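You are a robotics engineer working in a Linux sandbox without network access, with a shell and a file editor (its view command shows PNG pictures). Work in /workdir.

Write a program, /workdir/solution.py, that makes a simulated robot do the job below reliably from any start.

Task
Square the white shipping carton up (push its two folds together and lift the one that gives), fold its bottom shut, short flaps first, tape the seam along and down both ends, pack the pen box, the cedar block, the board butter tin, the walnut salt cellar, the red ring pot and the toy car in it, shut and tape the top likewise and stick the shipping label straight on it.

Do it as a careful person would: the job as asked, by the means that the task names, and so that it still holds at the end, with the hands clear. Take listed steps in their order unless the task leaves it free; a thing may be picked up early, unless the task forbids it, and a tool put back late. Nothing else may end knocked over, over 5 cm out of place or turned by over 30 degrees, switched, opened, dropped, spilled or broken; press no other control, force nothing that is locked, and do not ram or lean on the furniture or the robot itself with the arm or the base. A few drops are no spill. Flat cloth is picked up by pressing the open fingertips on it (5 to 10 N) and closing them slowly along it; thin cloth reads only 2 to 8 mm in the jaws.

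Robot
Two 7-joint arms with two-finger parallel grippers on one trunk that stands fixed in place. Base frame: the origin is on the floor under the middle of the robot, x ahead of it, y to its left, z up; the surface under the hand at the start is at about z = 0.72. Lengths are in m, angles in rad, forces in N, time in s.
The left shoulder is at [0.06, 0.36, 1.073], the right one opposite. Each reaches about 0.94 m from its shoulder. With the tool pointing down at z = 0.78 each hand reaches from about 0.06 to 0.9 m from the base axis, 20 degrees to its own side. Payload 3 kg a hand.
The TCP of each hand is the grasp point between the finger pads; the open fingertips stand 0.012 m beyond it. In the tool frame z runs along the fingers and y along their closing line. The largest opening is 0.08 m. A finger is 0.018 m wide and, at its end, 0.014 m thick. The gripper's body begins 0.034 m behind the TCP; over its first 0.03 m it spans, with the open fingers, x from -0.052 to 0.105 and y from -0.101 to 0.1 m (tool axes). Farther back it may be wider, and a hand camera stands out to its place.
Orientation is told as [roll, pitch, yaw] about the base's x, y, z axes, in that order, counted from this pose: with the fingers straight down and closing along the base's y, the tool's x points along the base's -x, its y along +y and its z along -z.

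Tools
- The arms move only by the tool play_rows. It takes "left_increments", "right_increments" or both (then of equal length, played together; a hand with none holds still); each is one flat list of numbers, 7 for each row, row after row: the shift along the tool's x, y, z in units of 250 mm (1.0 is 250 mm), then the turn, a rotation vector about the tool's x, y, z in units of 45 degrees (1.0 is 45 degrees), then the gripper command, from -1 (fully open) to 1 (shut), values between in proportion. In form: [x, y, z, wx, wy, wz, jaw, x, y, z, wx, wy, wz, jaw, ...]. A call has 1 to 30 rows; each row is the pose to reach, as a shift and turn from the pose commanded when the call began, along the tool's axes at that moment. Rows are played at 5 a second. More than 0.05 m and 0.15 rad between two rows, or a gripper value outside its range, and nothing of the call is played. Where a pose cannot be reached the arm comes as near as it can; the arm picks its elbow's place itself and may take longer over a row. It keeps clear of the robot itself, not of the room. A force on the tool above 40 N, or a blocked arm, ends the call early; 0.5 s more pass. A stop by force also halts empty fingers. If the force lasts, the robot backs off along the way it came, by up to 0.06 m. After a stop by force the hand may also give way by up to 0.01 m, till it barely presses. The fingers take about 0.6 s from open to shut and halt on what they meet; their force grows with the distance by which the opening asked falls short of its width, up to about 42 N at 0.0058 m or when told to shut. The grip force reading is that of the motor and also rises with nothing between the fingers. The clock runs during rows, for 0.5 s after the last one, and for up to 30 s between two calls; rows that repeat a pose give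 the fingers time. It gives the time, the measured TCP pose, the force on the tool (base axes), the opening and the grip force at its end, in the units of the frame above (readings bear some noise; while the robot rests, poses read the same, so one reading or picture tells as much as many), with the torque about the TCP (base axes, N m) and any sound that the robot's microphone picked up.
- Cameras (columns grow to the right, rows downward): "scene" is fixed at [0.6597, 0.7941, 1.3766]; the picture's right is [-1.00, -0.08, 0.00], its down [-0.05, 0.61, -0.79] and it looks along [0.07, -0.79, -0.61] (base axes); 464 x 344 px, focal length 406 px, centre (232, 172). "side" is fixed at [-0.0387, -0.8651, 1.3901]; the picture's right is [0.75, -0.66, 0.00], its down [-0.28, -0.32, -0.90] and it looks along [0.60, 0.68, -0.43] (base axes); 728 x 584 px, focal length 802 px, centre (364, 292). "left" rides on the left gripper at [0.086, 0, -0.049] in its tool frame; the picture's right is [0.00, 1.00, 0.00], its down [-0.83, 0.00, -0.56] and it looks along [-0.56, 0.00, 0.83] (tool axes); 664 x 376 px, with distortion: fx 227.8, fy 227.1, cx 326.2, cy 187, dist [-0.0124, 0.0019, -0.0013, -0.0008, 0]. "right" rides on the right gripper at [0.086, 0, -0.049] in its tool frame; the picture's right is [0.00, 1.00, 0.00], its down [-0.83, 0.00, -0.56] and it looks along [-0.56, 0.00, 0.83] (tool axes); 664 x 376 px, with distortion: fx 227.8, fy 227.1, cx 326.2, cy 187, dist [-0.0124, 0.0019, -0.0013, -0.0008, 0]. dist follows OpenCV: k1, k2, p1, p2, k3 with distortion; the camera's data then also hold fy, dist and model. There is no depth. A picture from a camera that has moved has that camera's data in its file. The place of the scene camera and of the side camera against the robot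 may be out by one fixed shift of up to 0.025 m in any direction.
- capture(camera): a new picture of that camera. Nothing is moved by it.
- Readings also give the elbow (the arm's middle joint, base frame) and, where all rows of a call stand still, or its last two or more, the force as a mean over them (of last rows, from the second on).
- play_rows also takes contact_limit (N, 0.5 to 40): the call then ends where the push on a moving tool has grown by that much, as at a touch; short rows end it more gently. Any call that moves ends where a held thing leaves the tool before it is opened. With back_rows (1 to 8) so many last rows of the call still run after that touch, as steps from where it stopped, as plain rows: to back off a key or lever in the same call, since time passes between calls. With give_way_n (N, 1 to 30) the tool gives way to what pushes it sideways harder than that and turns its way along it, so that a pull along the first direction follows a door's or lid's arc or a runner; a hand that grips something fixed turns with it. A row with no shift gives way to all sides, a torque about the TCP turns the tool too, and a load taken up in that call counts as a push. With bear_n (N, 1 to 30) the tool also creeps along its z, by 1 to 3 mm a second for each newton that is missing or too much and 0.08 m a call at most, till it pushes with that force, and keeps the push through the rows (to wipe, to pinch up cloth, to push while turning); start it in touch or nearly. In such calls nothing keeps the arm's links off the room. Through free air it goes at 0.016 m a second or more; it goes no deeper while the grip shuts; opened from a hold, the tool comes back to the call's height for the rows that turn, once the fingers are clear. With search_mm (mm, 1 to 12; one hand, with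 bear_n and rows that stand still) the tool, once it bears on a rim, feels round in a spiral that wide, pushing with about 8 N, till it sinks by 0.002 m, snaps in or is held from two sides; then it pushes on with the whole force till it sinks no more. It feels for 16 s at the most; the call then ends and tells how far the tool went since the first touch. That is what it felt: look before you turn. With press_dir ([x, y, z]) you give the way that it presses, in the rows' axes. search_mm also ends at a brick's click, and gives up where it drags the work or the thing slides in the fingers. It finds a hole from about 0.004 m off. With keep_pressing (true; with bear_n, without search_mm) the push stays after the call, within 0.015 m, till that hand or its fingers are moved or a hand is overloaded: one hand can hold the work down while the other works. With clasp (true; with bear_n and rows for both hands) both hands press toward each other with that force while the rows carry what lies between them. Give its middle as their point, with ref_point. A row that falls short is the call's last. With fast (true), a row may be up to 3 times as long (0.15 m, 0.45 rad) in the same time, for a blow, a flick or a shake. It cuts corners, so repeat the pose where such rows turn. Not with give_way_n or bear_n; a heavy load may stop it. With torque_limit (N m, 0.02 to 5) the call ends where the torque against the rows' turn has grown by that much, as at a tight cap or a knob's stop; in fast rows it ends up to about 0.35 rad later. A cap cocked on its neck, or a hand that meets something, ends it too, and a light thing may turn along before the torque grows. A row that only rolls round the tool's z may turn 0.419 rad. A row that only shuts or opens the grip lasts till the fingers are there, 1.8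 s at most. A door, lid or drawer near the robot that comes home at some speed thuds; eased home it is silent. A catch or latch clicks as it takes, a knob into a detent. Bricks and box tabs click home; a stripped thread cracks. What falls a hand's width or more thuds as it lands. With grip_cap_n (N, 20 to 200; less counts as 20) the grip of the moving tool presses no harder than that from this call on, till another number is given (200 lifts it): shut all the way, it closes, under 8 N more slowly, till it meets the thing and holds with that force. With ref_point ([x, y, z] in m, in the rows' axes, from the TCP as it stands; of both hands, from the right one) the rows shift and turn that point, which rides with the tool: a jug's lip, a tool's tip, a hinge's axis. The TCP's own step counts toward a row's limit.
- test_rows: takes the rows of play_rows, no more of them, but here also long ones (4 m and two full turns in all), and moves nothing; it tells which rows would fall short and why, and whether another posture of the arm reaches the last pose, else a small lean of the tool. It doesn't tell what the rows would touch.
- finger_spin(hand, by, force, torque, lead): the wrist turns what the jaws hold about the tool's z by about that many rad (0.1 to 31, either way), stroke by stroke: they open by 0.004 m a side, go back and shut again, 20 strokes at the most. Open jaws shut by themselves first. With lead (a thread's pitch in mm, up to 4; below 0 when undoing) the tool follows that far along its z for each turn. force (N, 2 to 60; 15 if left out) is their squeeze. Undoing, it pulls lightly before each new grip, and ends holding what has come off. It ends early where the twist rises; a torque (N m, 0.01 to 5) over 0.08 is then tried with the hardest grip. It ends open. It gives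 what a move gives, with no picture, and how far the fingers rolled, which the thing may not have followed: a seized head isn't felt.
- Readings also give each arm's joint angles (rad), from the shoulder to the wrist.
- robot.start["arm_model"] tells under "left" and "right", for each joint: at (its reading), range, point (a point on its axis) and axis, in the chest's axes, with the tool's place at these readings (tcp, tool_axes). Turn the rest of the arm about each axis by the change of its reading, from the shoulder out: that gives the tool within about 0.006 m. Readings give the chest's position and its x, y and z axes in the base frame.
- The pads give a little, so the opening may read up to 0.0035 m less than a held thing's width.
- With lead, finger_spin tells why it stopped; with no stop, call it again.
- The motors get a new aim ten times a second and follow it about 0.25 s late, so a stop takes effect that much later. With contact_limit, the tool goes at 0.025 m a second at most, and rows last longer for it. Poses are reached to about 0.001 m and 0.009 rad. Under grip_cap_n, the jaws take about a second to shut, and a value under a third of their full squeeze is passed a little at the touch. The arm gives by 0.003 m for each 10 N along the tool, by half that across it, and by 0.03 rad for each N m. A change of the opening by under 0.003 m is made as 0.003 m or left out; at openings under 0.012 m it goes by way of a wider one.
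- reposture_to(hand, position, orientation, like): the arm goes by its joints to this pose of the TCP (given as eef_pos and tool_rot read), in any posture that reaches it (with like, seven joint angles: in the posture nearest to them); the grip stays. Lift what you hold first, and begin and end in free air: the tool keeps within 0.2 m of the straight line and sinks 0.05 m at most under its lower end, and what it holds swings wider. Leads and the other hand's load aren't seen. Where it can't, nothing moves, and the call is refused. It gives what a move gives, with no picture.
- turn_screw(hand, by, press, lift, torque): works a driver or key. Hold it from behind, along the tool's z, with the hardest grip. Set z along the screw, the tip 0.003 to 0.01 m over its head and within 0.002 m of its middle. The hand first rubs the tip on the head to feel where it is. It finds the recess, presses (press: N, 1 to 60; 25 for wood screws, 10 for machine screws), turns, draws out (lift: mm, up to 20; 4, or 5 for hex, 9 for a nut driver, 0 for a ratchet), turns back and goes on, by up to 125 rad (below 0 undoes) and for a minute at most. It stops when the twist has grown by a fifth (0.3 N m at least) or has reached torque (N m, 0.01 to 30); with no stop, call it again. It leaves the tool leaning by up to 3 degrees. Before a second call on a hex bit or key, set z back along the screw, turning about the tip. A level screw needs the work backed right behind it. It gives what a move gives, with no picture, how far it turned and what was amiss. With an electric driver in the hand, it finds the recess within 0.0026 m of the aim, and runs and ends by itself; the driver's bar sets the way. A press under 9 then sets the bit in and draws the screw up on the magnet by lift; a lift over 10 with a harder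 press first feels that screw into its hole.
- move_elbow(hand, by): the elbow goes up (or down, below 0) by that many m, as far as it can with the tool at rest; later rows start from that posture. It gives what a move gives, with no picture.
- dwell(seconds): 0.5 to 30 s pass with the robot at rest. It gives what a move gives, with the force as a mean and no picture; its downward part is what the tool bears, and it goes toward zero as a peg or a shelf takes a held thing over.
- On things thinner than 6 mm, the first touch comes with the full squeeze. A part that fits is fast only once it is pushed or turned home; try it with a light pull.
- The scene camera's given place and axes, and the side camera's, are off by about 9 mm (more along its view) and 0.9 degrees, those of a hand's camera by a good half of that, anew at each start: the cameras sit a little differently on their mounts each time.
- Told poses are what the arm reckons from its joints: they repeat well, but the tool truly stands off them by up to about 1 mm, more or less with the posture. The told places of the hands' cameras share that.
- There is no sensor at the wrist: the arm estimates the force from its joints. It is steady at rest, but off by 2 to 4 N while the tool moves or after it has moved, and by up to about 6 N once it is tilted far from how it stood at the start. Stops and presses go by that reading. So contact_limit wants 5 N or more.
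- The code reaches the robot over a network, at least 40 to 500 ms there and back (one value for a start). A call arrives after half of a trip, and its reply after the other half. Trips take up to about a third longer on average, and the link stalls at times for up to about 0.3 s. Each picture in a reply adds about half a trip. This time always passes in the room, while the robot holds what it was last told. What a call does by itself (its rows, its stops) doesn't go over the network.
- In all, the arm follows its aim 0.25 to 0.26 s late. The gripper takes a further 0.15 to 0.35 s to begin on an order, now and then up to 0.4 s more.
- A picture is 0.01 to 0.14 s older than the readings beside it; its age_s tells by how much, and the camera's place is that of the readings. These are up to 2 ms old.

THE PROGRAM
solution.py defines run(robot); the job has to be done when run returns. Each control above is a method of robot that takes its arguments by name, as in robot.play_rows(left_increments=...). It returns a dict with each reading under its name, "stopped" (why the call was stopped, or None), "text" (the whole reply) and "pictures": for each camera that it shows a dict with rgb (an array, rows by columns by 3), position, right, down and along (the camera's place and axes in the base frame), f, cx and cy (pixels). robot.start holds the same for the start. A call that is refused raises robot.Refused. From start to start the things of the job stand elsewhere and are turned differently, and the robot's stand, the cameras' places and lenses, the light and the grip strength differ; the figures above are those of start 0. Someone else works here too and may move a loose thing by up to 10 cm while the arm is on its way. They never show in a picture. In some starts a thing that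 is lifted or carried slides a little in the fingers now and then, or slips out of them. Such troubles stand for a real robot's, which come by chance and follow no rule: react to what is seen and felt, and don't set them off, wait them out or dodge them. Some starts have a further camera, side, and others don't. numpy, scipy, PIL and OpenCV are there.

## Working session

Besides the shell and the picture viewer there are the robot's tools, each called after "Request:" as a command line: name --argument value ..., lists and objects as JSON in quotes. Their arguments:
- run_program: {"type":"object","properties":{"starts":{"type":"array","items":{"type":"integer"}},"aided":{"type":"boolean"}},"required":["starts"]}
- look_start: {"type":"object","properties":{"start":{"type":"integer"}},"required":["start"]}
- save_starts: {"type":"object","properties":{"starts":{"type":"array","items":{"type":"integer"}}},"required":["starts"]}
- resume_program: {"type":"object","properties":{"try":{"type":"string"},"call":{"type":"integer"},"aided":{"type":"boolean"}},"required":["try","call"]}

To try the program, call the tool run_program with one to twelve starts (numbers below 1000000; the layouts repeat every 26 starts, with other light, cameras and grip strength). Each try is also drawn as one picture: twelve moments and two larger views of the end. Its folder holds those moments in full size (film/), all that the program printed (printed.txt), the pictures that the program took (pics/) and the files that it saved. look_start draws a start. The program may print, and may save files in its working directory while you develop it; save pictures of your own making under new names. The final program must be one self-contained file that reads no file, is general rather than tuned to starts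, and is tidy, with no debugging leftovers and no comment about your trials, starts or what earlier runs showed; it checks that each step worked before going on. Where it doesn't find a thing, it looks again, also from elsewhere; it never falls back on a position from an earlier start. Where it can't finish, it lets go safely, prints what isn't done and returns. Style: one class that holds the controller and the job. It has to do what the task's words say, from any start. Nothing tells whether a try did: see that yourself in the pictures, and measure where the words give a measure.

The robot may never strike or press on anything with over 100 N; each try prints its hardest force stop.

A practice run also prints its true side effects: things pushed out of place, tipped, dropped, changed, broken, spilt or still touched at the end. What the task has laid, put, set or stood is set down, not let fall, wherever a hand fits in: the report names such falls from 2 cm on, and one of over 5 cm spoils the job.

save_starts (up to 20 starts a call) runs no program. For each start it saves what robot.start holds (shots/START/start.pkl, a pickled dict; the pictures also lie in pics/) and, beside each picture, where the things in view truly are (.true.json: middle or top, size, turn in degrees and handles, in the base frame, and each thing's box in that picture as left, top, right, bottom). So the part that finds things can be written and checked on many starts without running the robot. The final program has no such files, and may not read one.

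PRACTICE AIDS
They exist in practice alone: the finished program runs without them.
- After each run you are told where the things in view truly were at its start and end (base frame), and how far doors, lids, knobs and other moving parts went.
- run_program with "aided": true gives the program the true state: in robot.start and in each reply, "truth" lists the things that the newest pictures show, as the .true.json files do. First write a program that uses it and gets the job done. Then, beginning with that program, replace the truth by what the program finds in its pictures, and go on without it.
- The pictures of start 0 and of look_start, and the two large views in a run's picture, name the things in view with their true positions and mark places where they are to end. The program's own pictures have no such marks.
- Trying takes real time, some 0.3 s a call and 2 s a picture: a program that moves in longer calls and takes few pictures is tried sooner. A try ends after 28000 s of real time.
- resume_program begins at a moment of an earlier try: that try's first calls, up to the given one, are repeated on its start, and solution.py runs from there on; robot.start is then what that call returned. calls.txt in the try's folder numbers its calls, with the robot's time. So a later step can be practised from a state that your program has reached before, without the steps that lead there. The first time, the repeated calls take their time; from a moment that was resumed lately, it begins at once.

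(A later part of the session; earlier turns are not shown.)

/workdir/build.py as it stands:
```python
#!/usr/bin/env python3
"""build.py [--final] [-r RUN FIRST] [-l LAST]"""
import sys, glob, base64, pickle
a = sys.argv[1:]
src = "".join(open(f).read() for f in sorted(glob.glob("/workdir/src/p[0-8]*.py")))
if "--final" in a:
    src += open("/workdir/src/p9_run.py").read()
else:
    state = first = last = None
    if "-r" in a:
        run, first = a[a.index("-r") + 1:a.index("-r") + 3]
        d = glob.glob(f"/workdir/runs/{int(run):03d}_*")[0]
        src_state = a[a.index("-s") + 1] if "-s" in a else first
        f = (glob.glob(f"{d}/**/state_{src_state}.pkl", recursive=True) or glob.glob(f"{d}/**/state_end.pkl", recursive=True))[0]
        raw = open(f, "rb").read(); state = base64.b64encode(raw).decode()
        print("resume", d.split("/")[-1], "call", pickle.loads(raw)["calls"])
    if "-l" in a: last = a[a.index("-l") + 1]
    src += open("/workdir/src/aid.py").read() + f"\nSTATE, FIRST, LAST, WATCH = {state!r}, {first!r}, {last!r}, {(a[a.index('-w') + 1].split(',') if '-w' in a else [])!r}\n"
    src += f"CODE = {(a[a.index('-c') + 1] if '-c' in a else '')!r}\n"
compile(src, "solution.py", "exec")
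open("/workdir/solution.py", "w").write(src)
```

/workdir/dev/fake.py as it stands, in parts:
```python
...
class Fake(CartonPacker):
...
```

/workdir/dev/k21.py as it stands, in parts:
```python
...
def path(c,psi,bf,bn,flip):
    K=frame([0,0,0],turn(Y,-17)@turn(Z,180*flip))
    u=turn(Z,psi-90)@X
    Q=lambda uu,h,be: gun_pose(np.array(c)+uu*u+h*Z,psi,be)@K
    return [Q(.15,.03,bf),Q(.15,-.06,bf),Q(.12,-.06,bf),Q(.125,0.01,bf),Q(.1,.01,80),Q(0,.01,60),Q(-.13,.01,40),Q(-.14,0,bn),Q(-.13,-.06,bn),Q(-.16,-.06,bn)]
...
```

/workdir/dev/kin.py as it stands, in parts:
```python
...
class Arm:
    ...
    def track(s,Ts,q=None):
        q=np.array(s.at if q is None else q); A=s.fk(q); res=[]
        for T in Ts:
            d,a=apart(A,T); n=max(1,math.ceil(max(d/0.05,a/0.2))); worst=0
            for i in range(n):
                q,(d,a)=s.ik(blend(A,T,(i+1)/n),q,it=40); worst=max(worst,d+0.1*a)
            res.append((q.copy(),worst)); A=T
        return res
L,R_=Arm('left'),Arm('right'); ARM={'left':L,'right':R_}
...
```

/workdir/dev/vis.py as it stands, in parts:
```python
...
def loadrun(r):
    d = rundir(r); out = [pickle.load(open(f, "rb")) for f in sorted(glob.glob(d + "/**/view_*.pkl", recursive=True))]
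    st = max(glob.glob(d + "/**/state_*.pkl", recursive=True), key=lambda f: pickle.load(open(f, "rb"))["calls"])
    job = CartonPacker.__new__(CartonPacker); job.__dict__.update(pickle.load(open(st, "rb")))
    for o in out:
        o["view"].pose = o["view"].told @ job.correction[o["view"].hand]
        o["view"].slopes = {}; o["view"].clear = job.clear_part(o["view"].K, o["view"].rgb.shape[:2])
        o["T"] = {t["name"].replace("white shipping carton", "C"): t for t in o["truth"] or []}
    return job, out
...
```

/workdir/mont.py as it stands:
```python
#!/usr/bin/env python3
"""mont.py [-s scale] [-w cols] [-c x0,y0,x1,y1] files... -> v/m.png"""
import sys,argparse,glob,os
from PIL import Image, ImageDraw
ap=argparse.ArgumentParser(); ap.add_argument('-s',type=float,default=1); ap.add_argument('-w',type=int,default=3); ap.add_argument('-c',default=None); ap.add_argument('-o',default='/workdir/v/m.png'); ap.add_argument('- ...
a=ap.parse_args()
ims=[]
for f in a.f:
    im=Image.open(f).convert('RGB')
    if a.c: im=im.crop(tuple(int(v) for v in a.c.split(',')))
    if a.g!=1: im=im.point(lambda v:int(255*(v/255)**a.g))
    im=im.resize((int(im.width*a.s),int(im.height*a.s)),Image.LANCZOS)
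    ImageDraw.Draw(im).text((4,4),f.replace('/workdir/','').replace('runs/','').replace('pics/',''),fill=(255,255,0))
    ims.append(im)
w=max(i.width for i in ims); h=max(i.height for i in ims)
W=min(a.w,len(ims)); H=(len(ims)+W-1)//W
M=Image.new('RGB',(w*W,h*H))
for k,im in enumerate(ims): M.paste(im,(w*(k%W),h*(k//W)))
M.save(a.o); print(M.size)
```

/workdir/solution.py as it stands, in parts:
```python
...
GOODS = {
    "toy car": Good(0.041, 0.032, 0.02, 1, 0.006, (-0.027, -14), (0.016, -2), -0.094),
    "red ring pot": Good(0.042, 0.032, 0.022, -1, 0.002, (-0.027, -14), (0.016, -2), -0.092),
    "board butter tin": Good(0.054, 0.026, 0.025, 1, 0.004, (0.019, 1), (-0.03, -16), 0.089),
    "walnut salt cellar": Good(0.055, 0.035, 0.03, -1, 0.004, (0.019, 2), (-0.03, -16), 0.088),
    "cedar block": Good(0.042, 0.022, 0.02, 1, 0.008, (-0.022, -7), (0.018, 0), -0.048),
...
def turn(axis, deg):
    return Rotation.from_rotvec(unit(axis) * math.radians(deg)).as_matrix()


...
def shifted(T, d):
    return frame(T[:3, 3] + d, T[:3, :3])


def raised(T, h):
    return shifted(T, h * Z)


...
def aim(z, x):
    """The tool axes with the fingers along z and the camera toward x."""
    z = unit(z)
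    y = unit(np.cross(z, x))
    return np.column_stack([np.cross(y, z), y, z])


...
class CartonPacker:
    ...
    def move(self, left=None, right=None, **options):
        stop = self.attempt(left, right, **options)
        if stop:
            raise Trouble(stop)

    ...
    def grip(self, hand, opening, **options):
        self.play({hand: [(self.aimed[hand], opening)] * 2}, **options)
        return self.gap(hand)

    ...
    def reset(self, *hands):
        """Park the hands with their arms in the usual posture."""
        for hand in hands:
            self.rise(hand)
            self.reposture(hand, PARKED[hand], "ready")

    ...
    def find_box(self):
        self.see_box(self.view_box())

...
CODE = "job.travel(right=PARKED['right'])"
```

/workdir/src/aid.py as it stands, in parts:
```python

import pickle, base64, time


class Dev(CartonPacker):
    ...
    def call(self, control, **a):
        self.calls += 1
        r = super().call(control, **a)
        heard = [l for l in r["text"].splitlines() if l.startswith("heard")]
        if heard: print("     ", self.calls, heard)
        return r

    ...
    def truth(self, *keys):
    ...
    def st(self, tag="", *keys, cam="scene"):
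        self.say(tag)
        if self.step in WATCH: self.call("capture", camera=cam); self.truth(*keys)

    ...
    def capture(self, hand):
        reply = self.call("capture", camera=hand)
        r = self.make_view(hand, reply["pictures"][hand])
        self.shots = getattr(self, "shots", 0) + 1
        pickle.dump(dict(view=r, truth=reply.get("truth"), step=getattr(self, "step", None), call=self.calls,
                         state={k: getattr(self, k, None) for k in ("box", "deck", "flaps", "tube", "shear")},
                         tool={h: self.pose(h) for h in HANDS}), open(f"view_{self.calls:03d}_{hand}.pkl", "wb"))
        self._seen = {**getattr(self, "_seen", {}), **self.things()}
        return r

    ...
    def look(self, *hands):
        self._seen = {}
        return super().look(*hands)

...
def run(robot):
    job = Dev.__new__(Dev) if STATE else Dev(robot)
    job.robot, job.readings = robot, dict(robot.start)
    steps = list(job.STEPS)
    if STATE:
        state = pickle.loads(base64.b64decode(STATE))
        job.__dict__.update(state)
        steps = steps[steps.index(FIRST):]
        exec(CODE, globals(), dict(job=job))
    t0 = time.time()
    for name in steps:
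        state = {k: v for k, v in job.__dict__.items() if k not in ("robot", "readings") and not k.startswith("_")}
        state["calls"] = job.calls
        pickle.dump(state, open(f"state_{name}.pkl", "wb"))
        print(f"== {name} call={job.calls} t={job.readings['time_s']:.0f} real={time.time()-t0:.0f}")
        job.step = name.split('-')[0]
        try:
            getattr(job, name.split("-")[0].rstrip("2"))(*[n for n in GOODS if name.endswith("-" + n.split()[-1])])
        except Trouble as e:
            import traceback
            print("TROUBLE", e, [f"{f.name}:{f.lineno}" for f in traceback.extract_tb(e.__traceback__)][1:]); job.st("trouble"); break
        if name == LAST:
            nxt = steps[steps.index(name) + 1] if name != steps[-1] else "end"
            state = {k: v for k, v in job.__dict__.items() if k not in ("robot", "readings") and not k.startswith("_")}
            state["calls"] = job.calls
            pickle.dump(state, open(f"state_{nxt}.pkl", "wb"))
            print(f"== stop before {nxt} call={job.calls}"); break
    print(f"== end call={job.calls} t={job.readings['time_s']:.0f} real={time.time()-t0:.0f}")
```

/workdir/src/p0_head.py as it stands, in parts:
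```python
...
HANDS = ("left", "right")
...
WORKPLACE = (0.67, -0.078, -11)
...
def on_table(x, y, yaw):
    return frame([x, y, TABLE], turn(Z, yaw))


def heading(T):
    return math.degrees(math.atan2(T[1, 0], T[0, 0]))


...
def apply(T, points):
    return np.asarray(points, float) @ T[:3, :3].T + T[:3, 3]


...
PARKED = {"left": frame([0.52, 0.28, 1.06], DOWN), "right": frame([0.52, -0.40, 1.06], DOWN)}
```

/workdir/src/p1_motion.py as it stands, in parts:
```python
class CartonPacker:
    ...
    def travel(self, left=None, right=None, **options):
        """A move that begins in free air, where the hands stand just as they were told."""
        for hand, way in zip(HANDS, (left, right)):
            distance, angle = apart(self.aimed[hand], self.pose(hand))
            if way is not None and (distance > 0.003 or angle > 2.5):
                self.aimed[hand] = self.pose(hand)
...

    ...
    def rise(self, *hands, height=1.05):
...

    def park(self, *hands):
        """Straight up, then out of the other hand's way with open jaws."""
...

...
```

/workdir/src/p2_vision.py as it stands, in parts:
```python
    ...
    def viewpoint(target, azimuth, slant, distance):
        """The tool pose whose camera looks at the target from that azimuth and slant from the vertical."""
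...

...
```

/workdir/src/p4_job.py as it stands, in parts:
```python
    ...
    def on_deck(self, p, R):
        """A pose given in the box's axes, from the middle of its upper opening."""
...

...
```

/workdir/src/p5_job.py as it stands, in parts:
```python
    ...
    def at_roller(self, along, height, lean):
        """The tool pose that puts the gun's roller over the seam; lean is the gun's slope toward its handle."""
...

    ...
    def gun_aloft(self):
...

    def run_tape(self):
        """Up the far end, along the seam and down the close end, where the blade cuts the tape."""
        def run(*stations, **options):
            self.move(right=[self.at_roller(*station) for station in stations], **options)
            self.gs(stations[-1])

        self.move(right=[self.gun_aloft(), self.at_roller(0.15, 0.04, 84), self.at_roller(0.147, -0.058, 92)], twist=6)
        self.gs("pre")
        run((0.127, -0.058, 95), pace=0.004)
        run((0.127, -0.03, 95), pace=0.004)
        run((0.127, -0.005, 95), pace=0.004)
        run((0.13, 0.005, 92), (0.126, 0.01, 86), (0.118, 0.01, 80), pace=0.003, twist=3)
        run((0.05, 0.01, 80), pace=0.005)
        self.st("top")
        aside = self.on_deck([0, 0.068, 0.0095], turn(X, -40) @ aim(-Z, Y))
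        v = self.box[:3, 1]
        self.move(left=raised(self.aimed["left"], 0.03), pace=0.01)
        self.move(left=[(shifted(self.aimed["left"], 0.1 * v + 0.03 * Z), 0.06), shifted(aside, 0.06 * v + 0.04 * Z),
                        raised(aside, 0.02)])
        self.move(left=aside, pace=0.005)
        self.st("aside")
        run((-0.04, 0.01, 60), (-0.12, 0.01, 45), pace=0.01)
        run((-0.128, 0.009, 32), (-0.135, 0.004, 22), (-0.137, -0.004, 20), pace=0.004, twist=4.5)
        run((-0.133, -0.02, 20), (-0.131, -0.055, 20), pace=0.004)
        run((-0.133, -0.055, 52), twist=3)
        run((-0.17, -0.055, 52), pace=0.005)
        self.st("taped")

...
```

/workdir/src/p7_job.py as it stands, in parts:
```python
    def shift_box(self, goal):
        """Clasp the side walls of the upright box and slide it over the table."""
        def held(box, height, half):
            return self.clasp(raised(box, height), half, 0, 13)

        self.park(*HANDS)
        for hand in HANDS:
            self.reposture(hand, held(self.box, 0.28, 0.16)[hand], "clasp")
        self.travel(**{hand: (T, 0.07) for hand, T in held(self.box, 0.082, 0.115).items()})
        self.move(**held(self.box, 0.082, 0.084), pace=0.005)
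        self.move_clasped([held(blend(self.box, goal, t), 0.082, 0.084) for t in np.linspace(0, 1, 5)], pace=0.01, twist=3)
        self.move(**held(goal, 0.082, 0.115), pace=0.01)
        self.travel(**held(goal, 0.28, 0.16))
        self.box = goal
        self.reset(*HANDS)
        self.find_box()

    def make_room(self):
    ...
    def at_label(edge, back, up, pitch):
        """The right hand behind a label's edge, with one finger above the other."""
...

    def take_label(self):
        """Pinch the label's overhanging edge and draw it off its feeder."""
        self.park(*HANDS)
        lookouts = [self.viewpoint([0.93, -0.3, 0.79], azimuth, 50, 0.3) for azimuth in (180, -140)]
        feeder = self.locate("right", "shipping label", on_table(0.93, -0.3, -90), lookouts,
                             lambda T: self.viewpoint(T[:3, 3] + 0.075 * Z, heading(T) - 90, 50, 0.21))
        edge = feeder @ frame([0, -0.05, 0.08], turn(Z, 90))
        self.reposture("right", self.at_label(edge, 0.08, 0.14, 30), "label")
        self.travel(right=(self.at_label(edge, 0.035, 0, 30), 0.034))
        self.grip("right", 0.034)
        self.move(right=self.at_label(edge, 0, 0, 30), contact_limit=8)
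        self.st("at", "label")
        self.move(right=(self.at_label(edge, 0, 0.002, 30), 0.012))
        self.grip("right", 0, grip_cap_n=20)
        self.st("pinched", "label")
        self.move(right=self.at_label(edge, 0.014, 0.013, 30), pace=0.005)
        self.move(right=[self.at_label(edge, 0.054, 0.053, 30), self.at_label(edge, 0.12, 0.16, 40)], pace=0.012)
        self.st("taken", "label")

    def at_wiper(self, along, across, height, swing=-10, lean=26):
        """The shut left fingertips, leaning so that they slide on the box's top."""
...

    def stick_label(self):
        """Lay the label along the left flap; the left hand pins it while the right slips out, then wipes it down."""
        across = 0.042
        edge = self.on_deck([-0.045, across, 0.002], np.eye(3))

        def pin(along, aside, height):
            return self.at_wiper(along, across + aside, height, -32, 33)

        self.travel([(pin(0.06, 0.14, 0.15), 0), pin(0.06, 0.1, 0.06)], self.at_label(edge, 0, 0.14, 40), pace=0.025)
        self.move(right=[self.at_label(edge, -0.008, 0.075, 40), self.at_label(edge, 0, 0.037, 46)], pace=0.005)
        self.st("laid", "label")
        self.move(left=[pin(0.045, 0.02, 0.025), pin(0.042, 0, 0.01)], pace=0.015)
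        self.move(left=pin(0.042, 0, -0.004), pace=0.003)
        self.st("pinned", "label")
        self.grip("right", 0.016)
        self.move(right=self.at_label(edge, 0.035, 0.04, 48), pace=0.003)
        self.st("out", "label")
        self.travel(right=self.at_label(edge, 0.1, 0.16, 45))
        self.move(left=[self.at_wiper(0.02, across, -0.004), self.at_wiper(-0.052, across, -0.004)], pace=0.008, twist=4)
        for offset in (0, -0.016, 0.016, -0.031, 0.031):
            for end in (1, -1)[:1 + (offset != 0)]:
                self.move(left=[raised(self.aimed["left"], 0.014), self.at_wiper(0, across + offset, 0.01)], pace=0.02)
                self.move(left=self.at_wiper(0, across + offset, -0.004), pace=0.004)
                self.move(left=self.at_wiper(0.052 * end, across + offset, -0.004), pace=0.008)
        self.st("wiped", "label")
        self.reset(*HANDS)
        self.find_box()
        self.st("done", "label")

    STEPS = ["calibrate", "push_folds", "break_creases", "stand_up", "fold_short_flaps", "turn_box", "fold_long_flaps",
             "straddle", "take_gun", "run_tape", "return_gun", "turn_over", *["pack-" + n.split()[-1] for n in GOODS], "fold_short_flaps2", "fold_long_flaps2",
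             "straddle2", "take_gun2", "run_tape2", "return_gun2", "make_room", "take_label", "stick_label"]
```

View /workdir/v/m.png

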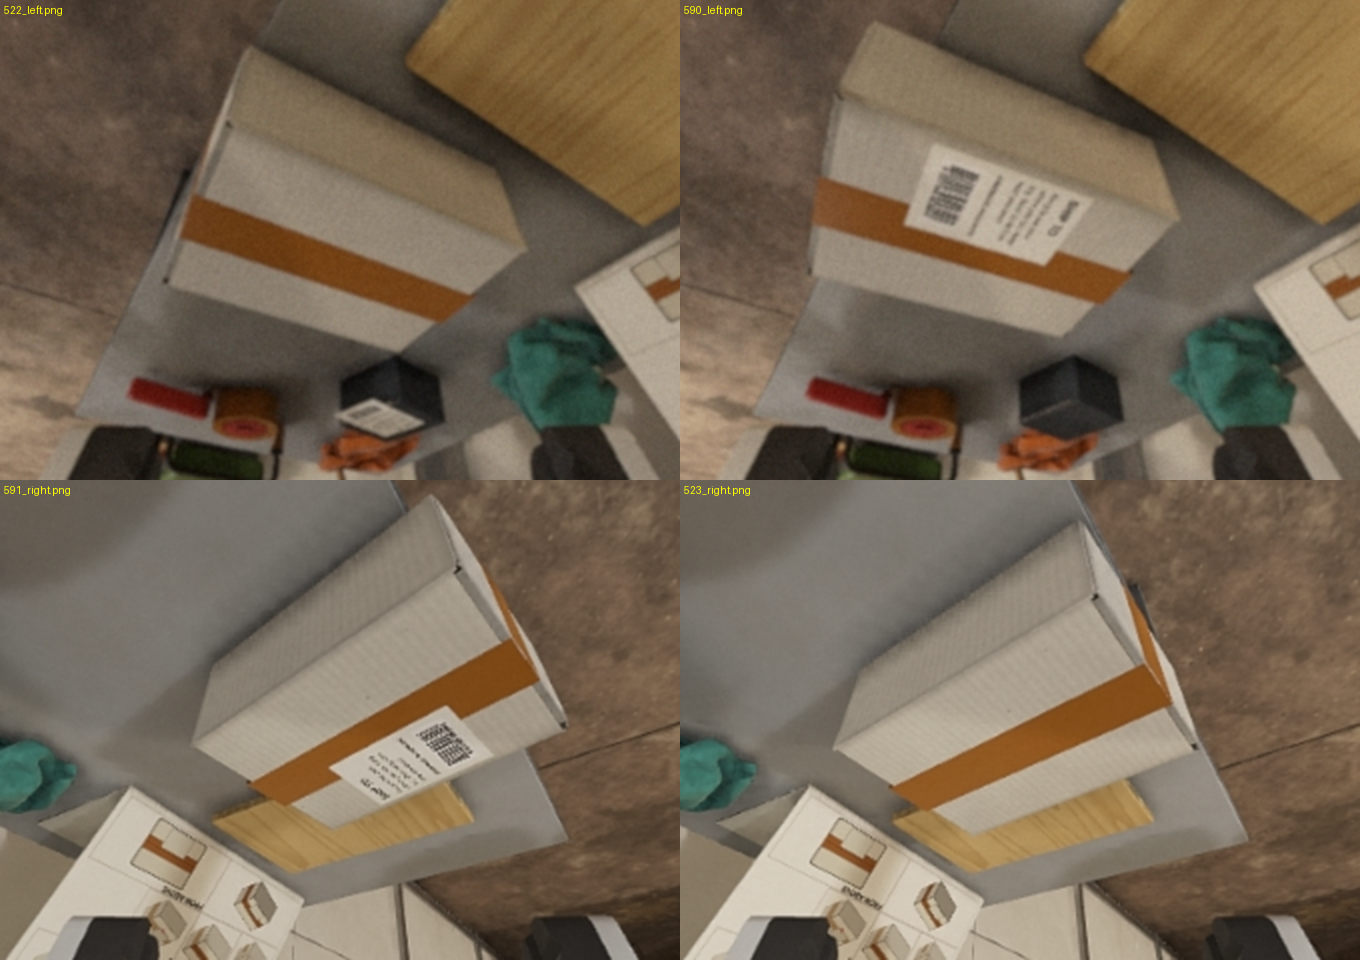

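```bash
cd /workdir; grep -h -e heard -e gun runs/045_start1/printed.txt | cut -c1-100; cat > src/p8_dev.py <<'E'
    def inspect(self):
        self.rise(*HANDS)
        self.travel(left=PARKED["left"])
        far, near = (self.on_deck([end * 0.122, 0, -0.04], np.eye(3))[:3, 3] for end in (1, -1))
        self.travel(right=(self.viewpoint(far, heading(self.box) - 62, 52, 0.24), 0.08))
        self.look("right")
        self.travel(right=PARKED["right"])
        self.travel(right=(self.viewpoint(near, heading(self.box) - 150, 55, 0.2), 0.08))
        self.look("right")
        self.park("right")

E
mv src/p8_dev.py src/p6z_dev.py; cat > /tmp/f.py <<'E'
import sys; sys.path.insert(0,'/workdir/dev')
from fake import *
for box,deck in ((WORKPLACE,.1038),(WORKPLACE,.187),((.637,.003,8),.1038)):
  for az in (-40,-50,-62):
    out=[]
    for sl,d in ((40,.24),(52,.24),(62,.22),(45,.18)):
        f=Fake(); f.box=on_table(*box); f.deck=deck
        T=f.viewpoint(f.on_deck([.122,0,-.04],np.eye(3))[:3,3],box[2]+az,sl,d)
        (q,w),=kin.R_.track([T]); out.append(f"{sl},{d}: q4={q[3]:.2f} w={w:.3f} tcp={apply(np.linalg.inv(f.on_deck([.122,0,0],np.eye(3))),T[:3,3]).round(2)}")
    print(box[0],deck,az,' | '.join(out))
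E
python3 /tmp/f.py
```

```text
   gun pre [ 1.4 -1.9 -5.3] gap 0.0220 e 0.3 0.3 [-0.   1.   0.3  0.9  1.2  1.1  1.3]
   gun (0.127, -0.058, 95) [ 6.9 -1.5 -4.4] gap 0.0220 e 2.5 1.7 [-0.   1.   0.3  1.   1.2  1.1  1.3
      121 ['heard: rip']
   gun (0.127, -0.03, 95) [ 6.1 -2.4 -3.9] gap 0.0220 e 2.7 1.6 [-0.   0.9  0.3  1.   1.2  1.1  1.4]
      122 ['heard: rip']
   gun (0.127, -0.005, 95) [ 7.6 -3.7 -4.8] gap 0.0220 e 2.4 1.5 [-0.   0.9  0.3  1.   1.2  1.1  1.4
      123 ['heard: rip']
   gun (0.118, 0.01, 80) [ 5.4 -2.5 -0.4] gap 0.0220 e 3.1 0.8 [-0.1  0.6  0.3  1.4  1.3  1.   1. ]
      124 ['heard: rip, rip']
   gun (0.05, 0.01, 80) [ 4.4 -2.3  4.4] gap 0.0220 e 4.0 0.3 [-0.1  0.4  0.4  1.7  1.4  1.   0.9]
      130 ['heard: rip, rip, rip, rip']
   gun (-0.12, 0.01, 45) [ 3.  -1.8  2.5] gap 0.0220 e 1.6 1.1 [ 0.  -0.3  0.5  2.6  2.2  0.9 -0.1]
      131 ['heard: rip']
   gun (-0.137, -0.004, 20) [ 0.5 -1.8 -5.9] gap 0.0220 e 0.3 0.1 [ 0.  -0.2  0.6  2.8  2.6  1.1 -0.
      132 ['heard: rip, rip']
   gun (-0.131, -0.055, 20) [-5.5 -3.  -4.9] gap 0.0220 e 3.1 1.1 [-0.   0.   0.6  2.8  2.5  1.2 -1.
      133 ['heard: snap']
   gun (-0.133, -0.055, 52) [-1.  -2.6 -5.9] gap 0.0220 e 1.2 0.5 [-0.  -0.1  0.5  2.6  2.2  0.9 -0.
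   gun (-0.17, -0.055, 52) [ 2.3 -2.  -4.5] gap 0.0220 e 0.7 0.3 [ 0.  -0.2  0.5  2.7  2.3  1.  -0.2
== return_gun call=135 t=283 real=94
[144 305s] gun back | l [0.52,0.28,1.06] e0.5 F[-1,2,1] g0.0598 | r [0.52,-0.4,1.06] e0.5 F[1,1,-1] 
      T: C [0.672, -0.165, 0.856] y-10.0 t90; baW=90; bbf=90; fbf=90; lbf=90; leW=90; red tape gun [
0.67 0.1038 -40 40,0.24: q4=0.51 w=0.002 tcp=[ 0.05 -0.04  0.1 ] | 52,0.24: q4=0.59 w=0.032 tcp=[ 0.07 -0.06  0.09] | 62,0.22: q4=0.59 w=0.048 tcp=[ 0.07 -0.06  0.06] | 45,0.18: q4=0.71 w=0.000 tcp=[ 0.03 -0.02  0.06]
0.67 0.1038 -50 40,0.24: q4=0.83 w=0.000 tcp=[ 0.04 -0.05  0.1 ] | 52,0.24: q4=0.52 w=0.009 tcp=[ 0.06 -0.07  0.09] | 62,0.22: q4=0.42 w=0.020 tcp=[ 0.06 -0.07  0.06] | 45,0.18: q4=0.91 w=0.000 tcp=[ 0.02 -0.03  0.06]
0.67 0.1038 -62 40,0.24: q4=1.04 w=0.000 tcp=[ 0.03 -0.06  0.1 ] | 52,0.24: q4=0.98 w=0.000 tcp=[ 0.04 -0.08  0.09] | 62,0.22: q4=0.90 w=0.000 tcp=[ 0.04 -0.08  0.06] | 45,0.18: q4=1.08 w=0.000 tcp=[ 0.02 -0.03  0.06]
0.67 0.187 -40 40,0.24: q4=0.37 w=0.014 tcp=[ 0.05 -0.04  0.1 ] | 52,0.24: q4=0.59 w=0.040 tcp=[ 0.07 -0.06  0.09] | 62,0.22: q4=0.41 w=0.051 tcp=[ 0.07 -0.06  0.06] | 45,0.18: q4=0.41 w=0.002 tcp=[ 0.03 -0.02  0.06]
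0.67 0.187 -50 40,0.24: q4=0.49 w=0.000 tcp=[ 0.04 -0.05  0.1 ] | 52,0.24: q4=0.40 w=0.018 tcp=[ 0.06 -0.07  0.09] | 62,0.22: q4=0.33 w=0.027 tcp=[ 0.06 -0.07  0.06] | 45,0.18: q4=0.82 w=0.000 tcp=[ 0.02 -0.03  0.06]
0.67 0.187 -62 40,0.24: q4=0.91 w=0.000 tcp=[ 0.03 -0.06  0.1 ] | 52,0.24: q4=0.86 w=0.000 tcp=[ 0.04 -0.08  0.09] | 62,0.22: q4=0.83 w=0.000 tcp=[ 0.04 -0.08  0.06] | 45,0.18: q4=1.01 w=0.000 tcp=[ 0.02 -0.03  0.06]
0.637 0.1038 -40 40,0.24: q4=0.66 w=0.034 tcp=[ 0.05 -0.04  0.1 ] | 52,0.24: q4=0.54 w=0.067 tcp=[ 0.07 -0.06  0.09] | 62,0.22: q4=0.37 w=0.087 tcp=[ 0.07 -0.06  0.06] | 45,0.18: q4=0.67 w=0.026 tcp=[ 0.03 -0.02  0.06]
0.637 0.1038 -50 40,0.24: q4=0.66 w=0.023 tcp=[ 0.04 -0.05  0.1 ] | 52,0.24: q4=0.34 w=0.049 tcp=[ 0.06 -0.07  0.09] | 62,0.22: q4=0.61 w=0.064 tcp=[ 0.06 -0.07  0.06] | 45,0.18: q4=0.37 w=0.015 tcp=[ 0.02 -0.03  0.06]
0.637 0.1038 -62 40,0.24: q4=0.64 w=0.007 tcp=[ 0.03 -0.06  0.1 ] | 52,0.24: q4=0.31 w=0.023 tcp=[ 0.04 -0.08  0.09] | 62,0.22: q4=0.65 w=0.034 tcp=[ 0.04 -0.08  0.06] | 45,0.18: q4=0.49 w=0.000 tcp=[ 0.02 -0.03  0.06]
```

```bash
cd /workdir; sed -i 's/heading(self.box) - 62, 52, 0.24/heading(self.box) - 55, 47, 0.2/' src/p6z_dev.py; sed -i 's/"return_gun2", "make_room"/"return_gun2", "inspect", "make_room"/' src/p7_job.py; python3 dev/fake.py 2>&1 | cut -c1-170 | grep -B1 SHORT; python3 build.py -r 55 run_tape2 -l inspect
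```

```text
resume 055_start1 call 419
```

Request:
resume_program --try "055_start1" --call 419 --aided true

```text
start 1: the program ran to its end; ended at 869 s after 34 calls; force stops 0; side effects: none; picture: runs/056_start1/film.png
truly, at the start (base frame, m): white shipping carton middle [0.728, -0.021, 0.722], turned -104.0 degrees; pen box middle [0.925, 0.225, 0.747], turned -89.0 degrees; white shipping carton inside top [0.685, -0.01, 0.808], turned -104.0 degrees; cedar block middle [0.758, 0.182, 0.746], turned -93.0 degrees; board butter tin middle [0.843, 0.273, 0.748], turned -90.0 degrees; walnut salt cellar middle [0.843, 0.179, 0.753], turned -90.0 degrees; red ring pot middle [0.758, 0.276, 0.752], turned -90.0 degrees; toy car middle [0.683, 0.227, 0.752], turned -86.0 degrees; shipping label middle [0.926, -0.286, 0.795], turned -102.0 degrees; white shipping carton back bottom flap middle [0.596, -0.162, 0.732], turned to 0.0 degrees (shut 90.0, open 0.0); white shipping carton right bottom flap middle [0.591, -0.197, 0.725], turned to -0.0 degrees (shut 90.0, open 0.0); white shipping carton back wall middle [0.687, -0.185, 0.732], turned to 178.0 degrees (shut 90.0, open 0.0); white shipping carton front bottom flap middle [0.637, 0.002, 0.722], turned to 0.0 degrees (shut 90.0, open 0.0); white shipping carton right wall middle [0.678, -0.22, 0.725], turned to 2.0 degrees (shut 90.0, open 0.0); white shipping carton left bottom flap middle [0.65, 0.036, 0.729], turned to 0.0 degrees (shut 90.0, open 0.0); order board middle [0.803, 0.226, 0.727], turned -90.0 degrees
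truly, at the end (base frame, m): white shipping carton middle [0.661, -0.165, 0.772], turned 169.0 degrees; pen box middle [0.682, -0.081, 0.735], turned -101.0 degrees; white shipping carton inside top [0.677, -0.08, 0.728], turned 169.0 degrees; cedar block middle [0.639, -0.036, 0.738], turned -102.0 degrees; board butter tin middle [0.769, -0.066, 0.74], turned -103.0 degrees; walnut salt cellar middle [0.75, -0.125, 0.746], turned -106.0 degrees; red ring pot middle [0.582, -0.091, 0.745], turned -101.0 degrees; toy car middle [0.597, -0.029, 0.744], turned -103.0 degrees; shipping label middle [0.926, -0.286, 0.795], turned -102.0 degrees; white shipping carton front top flap middle [0.669, -0.122, 0.823], turned to 90.2 degrees (shut 90.0, open 0.0); red tape gun middle [0.756, -0.482, 0.749], turned -8.0 degrees; white shipping carton right top flap middle [0.6, -0.065, 0.819], turned to 90.0 degrees (shut 90.0, open 0.0); white shipping carton back top flap middle [0.685, -0.036, 0.823], turned to 90.3 degrees (shut 90.0, open 0.0); white shipping carton back wall middle [0.693, 0.006, 0.772], turned to 90.3 degrees (shut 90.0, open 0.0); order board middle [0.803, 0.226, 0.727], turned -90.0 degrees; white shipping carton right wall middle [0.557, -0.057, 0.772], turned to 89.7 degrees (shut 90.0, open 0.0)
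truly, parts that move: white shipping carton back bottom flap turns from 90 (shut) to 0 (open) degrees: 0 at the start, 0 to 90 on the way, 90 at the end; white shipping carton right bottom flap turns from 90 (shut) to 0 (open) degrees: -0 at the start, -0 to 89.7 on the way, 89.7 at the end; white shipping carton back wall turns from 90 (shut) to 0 (open) degrees: 178 at the start, 90.3 to 178 on the way, 90.3 at the end; white shipping carton front bottom flap turns from 90 (shut) to 0 (open) degrees: 0 at the start, 0 to 90 on the way, 90 at the end; white shipping carton right wall turns from 90 (shut) to 0 (open) degrees: 2 at the start, 2 to 89.7 on the way, 89.7 at the end; white shipping carton left bottom flap turns from 90 (shut) to 0 (open) degrees: 0 at the start, 0 to 89.7 on the way, 89.7 at the end; white shipping carton front top flap turns from 90 (shut) to 0 (open) degrees: 0.1 at the start, 0.1 to 90.3 on the way, 90.2 at the end; white shipping carton back top flap turns from 90 (shut) to 0 (open) degrees: 0.7 at the start, 0.7 to 90.3 on the way, 90.3 at the end
== run_tape2 call=419 t=778 real=0
   gun pre [ 1.9 -0.9 -5.8] gap 0.0220 e 0.9 0.6 [0.1 1.1 0.1 1.  1.4 1.1 1.2]
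      422 ['heard: rip']
   gun (0.127, -0.058, 95) [ 6.4 -2.1 -5.9] gap 0.0220 e 3.4 1.8 [0.  1.  0.1 1.1 1.4 1.1 1.2]
      423 ['heard: snap, rip']
   gun (0.127, -0.03, 95) [ 6.7 -3.9 -6.2] gap 0.0220 e 3.5 1.5 [0.  1.  0.1 1.1 1.4 1.1 1.2]
      424 ['heard: rip']
   gun (0.127, -0.005, 95) [ 6.5 -2.6 -5. ] gap 0.0220 e 3.3 1.7 [0.  0.9 0.1 1.1 1.4 1.1 1.2]
      425 ['heard: rip']
   gun (0.118, 0.01, 80) [ 6.  -1.8 -1.2] gap 0.0220 e 3.5 1.1 [0.  0.7 0.2 1.5 1.5 1.  0.8]
      426 ['heard: rip, rip']
   gun (0.05, 0.01, 80) [ 2.2 -1.   5.1] gap 0.0220 e 5.1 0.3 [0.  0.5 0.2 1.8 1.6 1.  0.7]
[426 800s] top | l [0.597,-0.066,0.839] e3.0 F[0,4,10] g0.0394 | r [0.728,-0.091,1.016] e5.1 F[2,-1,5] g0.0220
[429 808s] aside | l [0.688,-0.014,0.839] e6.0 F[-2,2,16] g0.0601 | r [0.728,-0.09,1.016] e5.0 F[2,-2,4] g0.0220
      430 ['heard: rip, rip, rip, rip']
   gun (-0.12, 0.01, 45) [ 2.5 -2.8  2.6] gap 0.0220 e 2.2 0.9 [ 0.1 -0.   0.4  2.6  2.3  1.  -0.4]
   gun (-0.137, -0.004, 20) [ 0.5 -1.1 -5. ] gap 0.0220 e 1.6 1.0 [ 0.2  0.1  0.4  2.8  2.6  1.2 -1.2]
      432 ['heard: rip, rip, snap, rip']
   gun (-0.131, -0.055, 20) [-6.6 -2.2 -3.9] gap 0.0220 e 2.2 1.8 [ 0.2  0.4  0.4  2.7  2.5  1.3 -1.3]
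      433 ['heard: rip, snap']
   gun (-0.133, -0.055, 52) [-2.4 -1.4 -3.2] gap 0.0220 e 0.6 0.9 [ 0.1  0.1  0.4  2.6  2.3  1.  -0.4]
   gun (-0.17, -0.055, 52) [ 2.5 -2.9 -6.2] gap 0.0220 e 1.1 0.3 [ 0.1  0.1  0.4  2.7  2.4  1.  -0.4]
[434 829s] taped | l [0.689,-0.014,0.839] e6.2 F[0,0,16] g0.0598 | r [0.429,-0.032,0.927] e1.1 F[2,-3,-6] g0.0220
== return_gun2 call=434 t=829 real=114
[443 851s] gun back | l [0.52,0.28,1.06] e0.3 F[-2,2,0] g0.0598 | r [0.52,-0.4,1.06] e0.4 F[1,-2,-1] g0.0549
== inspect call=443 t=851 real=153
== stop before make_room call=453
== end call=453 t=869 real=166
```

```bash
cd /workdir/runs/056_start1/pics; python3 /workdir/mont.py -w 2 -s 2.2 -c 180,60,480,300 -g 0.8 $(ls *right.png | tail -2)
```

```text
(1320, 528)
```

View /workdir/v/m.png

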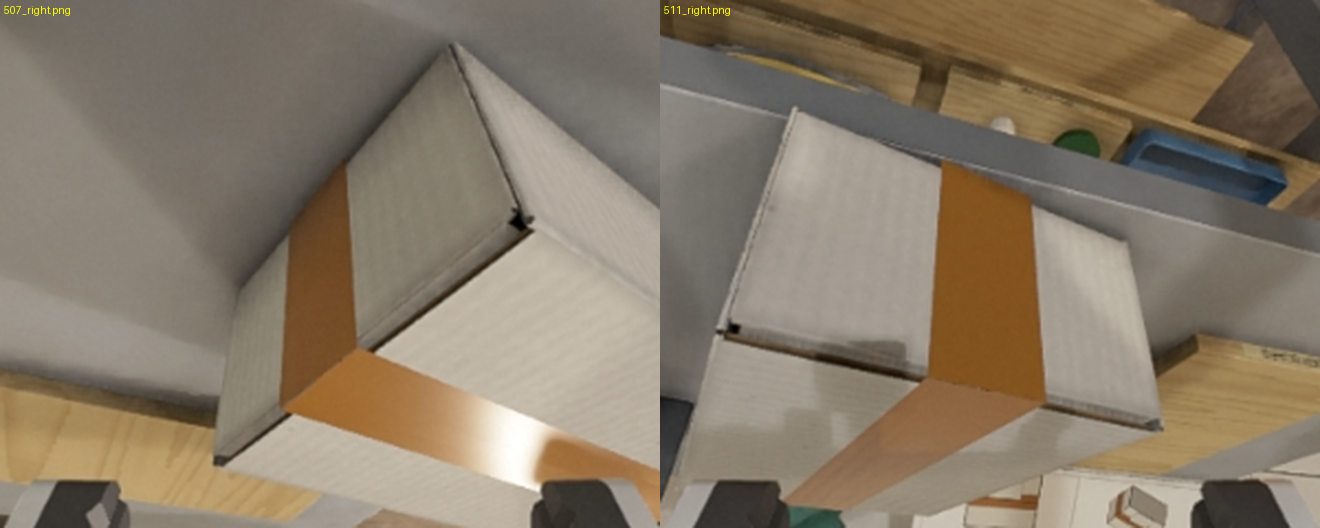

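```bash
cd /workdir; python3 - <<'E'
p='src/p5_job.py'; s=open(p).read()
s=s.replace('''        self.move(right=[self.gun_aloft(), self.at_roller(0.15, 0.04, 84), self.at_roller(0.147, -0.058, 92)], twist=6)
''','''        tab = -0.055 if self.deck > 0.15 else -0.046
        self.move(right=[self.gun_aloft(), self.at_roller(0.15, 0.04, 84), self.at_roller(0.147, tab, 92)], twist=6)
''').replace("-0.058, 95","tab, 95").replace("-0.055, 20","tab, 20").replace("-0.055, 52","tab, 52")
open(p,'w').write(s)
p='src/p7_job.py'; s=open(p).read()
s=s.replace("self.move(right=(self.at_label(edge, 0, 0.002, 30), 0.012))","self.move(right=(self.at_label(edge, -0.001, 0.006, 30), 0.012))")
s=s.replace('''        self.grip("right", 0, grip_cap_n=20)
        self.st("pinched"''','''        self.move(right=[(self.at_label(edge, -0.002, 0.009, 30), 0)] * 3, grip_cap_n=20)
        self.grip("right", 0)
        self.st("pinched"''').replace("self.at_label(edge, 0.014, 0.013, 30)","self.at_label(edge, 0.012, 0.022, 30)")
a=s.index('        self.move(left=pin(0.042, 0, -0.004)'); b=s.index('        self.st("wiped"')
s=s[:a]+'''        self.move(left=pin(0.042, 0, -0.002), pace=0.003)
        self.st("pinned", "label")
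        self.grip("right", 0.016)
        self.move(right=self.at_label(edge, 0.035, 0.04, 48), pace=0.003)
        self.st("out", "label")
        hold = self.on_deck([0, -0.068, 0.0105], turn(X, 40) @ aim(-Z, -Y))
        self.travel(right=self.at_label(edge, 0.1, 0.16, 45))
        self.reset("right")
        self.travel(right=[(shifted(hold, 0.08 * Z - 0.08 * self.box[:3, 1]), 0.06), raised(hold, 0.02)])
        self.move(right=hold, pace=0.005)
        self.move(left=[self.at_wiper(0.03, across, -0.002), self.at_wiper(-0.052, across, -0.002)], pace=0.008, twist=4)
        for offset in (-0.026, 0.026):
            self.move(left=[raised(self.aimed["left"], 0.014), self.at_wiper(0.052, across + offset, 0.01)], pace=0.02)
            self.move(left=self.at_wiper(0.052, across + offset, -0.002), pace=0.004)
            self.move(left=self.at_wiper(-0.052, across + offset, -0.002), pace=0.008)
'''+s[b:]
s=s.replace('''        self.reset(*HANDS)
        self.find_box()
        self.st("done"''','''        self.travel(raised(self.aimed["left"], 0.04), raised(hold, 0.04))
        self.reset(*HANDS)
        self.find_box()
        self.st("done"''')
s=s.replace('"return_gun", "turn_over"','"return_gun", "inspect", "turn_over"').replace('"return_gun2", "inspect"','"return_gun2", "inspect2"')
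open(p,'w').write(s)
s=open('src/aid.py').read()
s=s.replace('''import pickle, base64, time
''','''import pickle, base64, time, builtins
LOG = open("log.txt", "w")


def print(*a, show=False):
    builtins.print(*a, file=LOG, flush=True)
    if show: builtins.print(*a)
''')
s=s.replace('''[1:]); job.st("trouble"); break''','''[1:], name, job.calls, show=True); job.st("trouble")
            for cam in ("scene", *HANDS): job.call("capture", camera=cam); job.truth("gun", "label", *GOODS)
            break''')
s=s.replace('''real={time.time()-t0:.0f}")
''','''real={time.time()-t0:.0f}", show=True)
''').replace('''real={time.time()-t0:.0f}", show=True)
        job.step''','''real={time.time()-t0:.0f}")
        job.step''')
s=s.replace('''        pickle.dump(dict(view=r,''','''        pickle.dump(dict(view=SimpleNamespace(**{**r.__dict__, "tones": None, "clear": None}),''')
open('src/aid.py','w').write(s)
s=open('dev/vis.py').read()
s=s.replace('''        o["view"].slopes = {};''','''        r_, g_, b_ = np.log(o["view"].rgb.astype(np.float32) + 12).transpose(2, 0, 1); o["view"].tones = np.dstack([(r_ + g_ + b_) / 3, r_ - g_, g_ - b_])
        o["view"].slopes = {};''')
open('dev/vis.py','w').write(s)
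E
python3 dev/fake.py 2>&1 | cut -c1-170 | grep -B1 -v '^=='; python3 build.py -w pack,take_label,stick_label; tail -32 solution.py | head -30 | cut -c1-150; df -h . | tail -1
```

```text
== turn_box
tight right [ 0.68  0.16 -0.19  1.92  0.03  1.06  2.04] ['turn_box:758']
tight right [ 0.76  0.18 -0.28  1.95  0.06  1.02  2.03] ['turn_box:759']
    job = Dev.__new__(Dev) if STATE else Dev(robot)
    job.robot, job.readings = robot, dict(robot.start)
    steps = list(job.STEPS)
    if STATE:
        state = pickle.loads(base64.b64decode(STATE))
        job.__dict__.update(state)
        steps = steps[steps.index(FIRST):]
        exec(CODE, globals(), dict(job=job))
    t0 = time.time()
    for name in steps:
        state = {k: v for k, v in job.__dict__.items() if k not in ("robot", "readings") and not k.startswith("_")}
        state["calls"] = job.calls
        pickle.dump(state, open(f"state_{name}.pkl", "wb"))
        print(f"== {name} call={job.calls} t={job.readings['time_s']:.0f} real={time.time()-t0:.0f}")
        job.step = name.split('-')[0]
        try:
            getattr(job, name.split("-")[0].rstrip("2"))(*[n for n in GOODS if name.endswith("-" + n.split()[-1])])
        except Trouble as e:
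            import traceback
            print("TROUBLE", e, [f"{f.name}:{f.lineno}" for f in traceback.extract_tb(e.__traceback__)][1:], name, job.calls, show=True); job.st("trou
            for cam in ("scene", *HANDS): job.call("capture", camera=cam); job.truth("gun", "label", *GOODS)
            break
        if name == LAST:
            nxt = steps[steps.index(name) + 1] if name != steps[-1] else "end"
            state = {k: v for k, v in job.__dict__.items() if k not in ("robot", "readings") and not k.startswith("_")}
            state["calls"] = job.calls
            pickle.dump(state, open(f"state_{nxt}.pkl", "wb"))
            print(f"== stop before {nxt} call={job.calls}"); break
    print(f"== end call={job.calls} t={job.readings['time_s']:.0f} real={time.time()-t0:.0f}", show=True)

/dev/vda        252G  3.1G   79G   4% /
```

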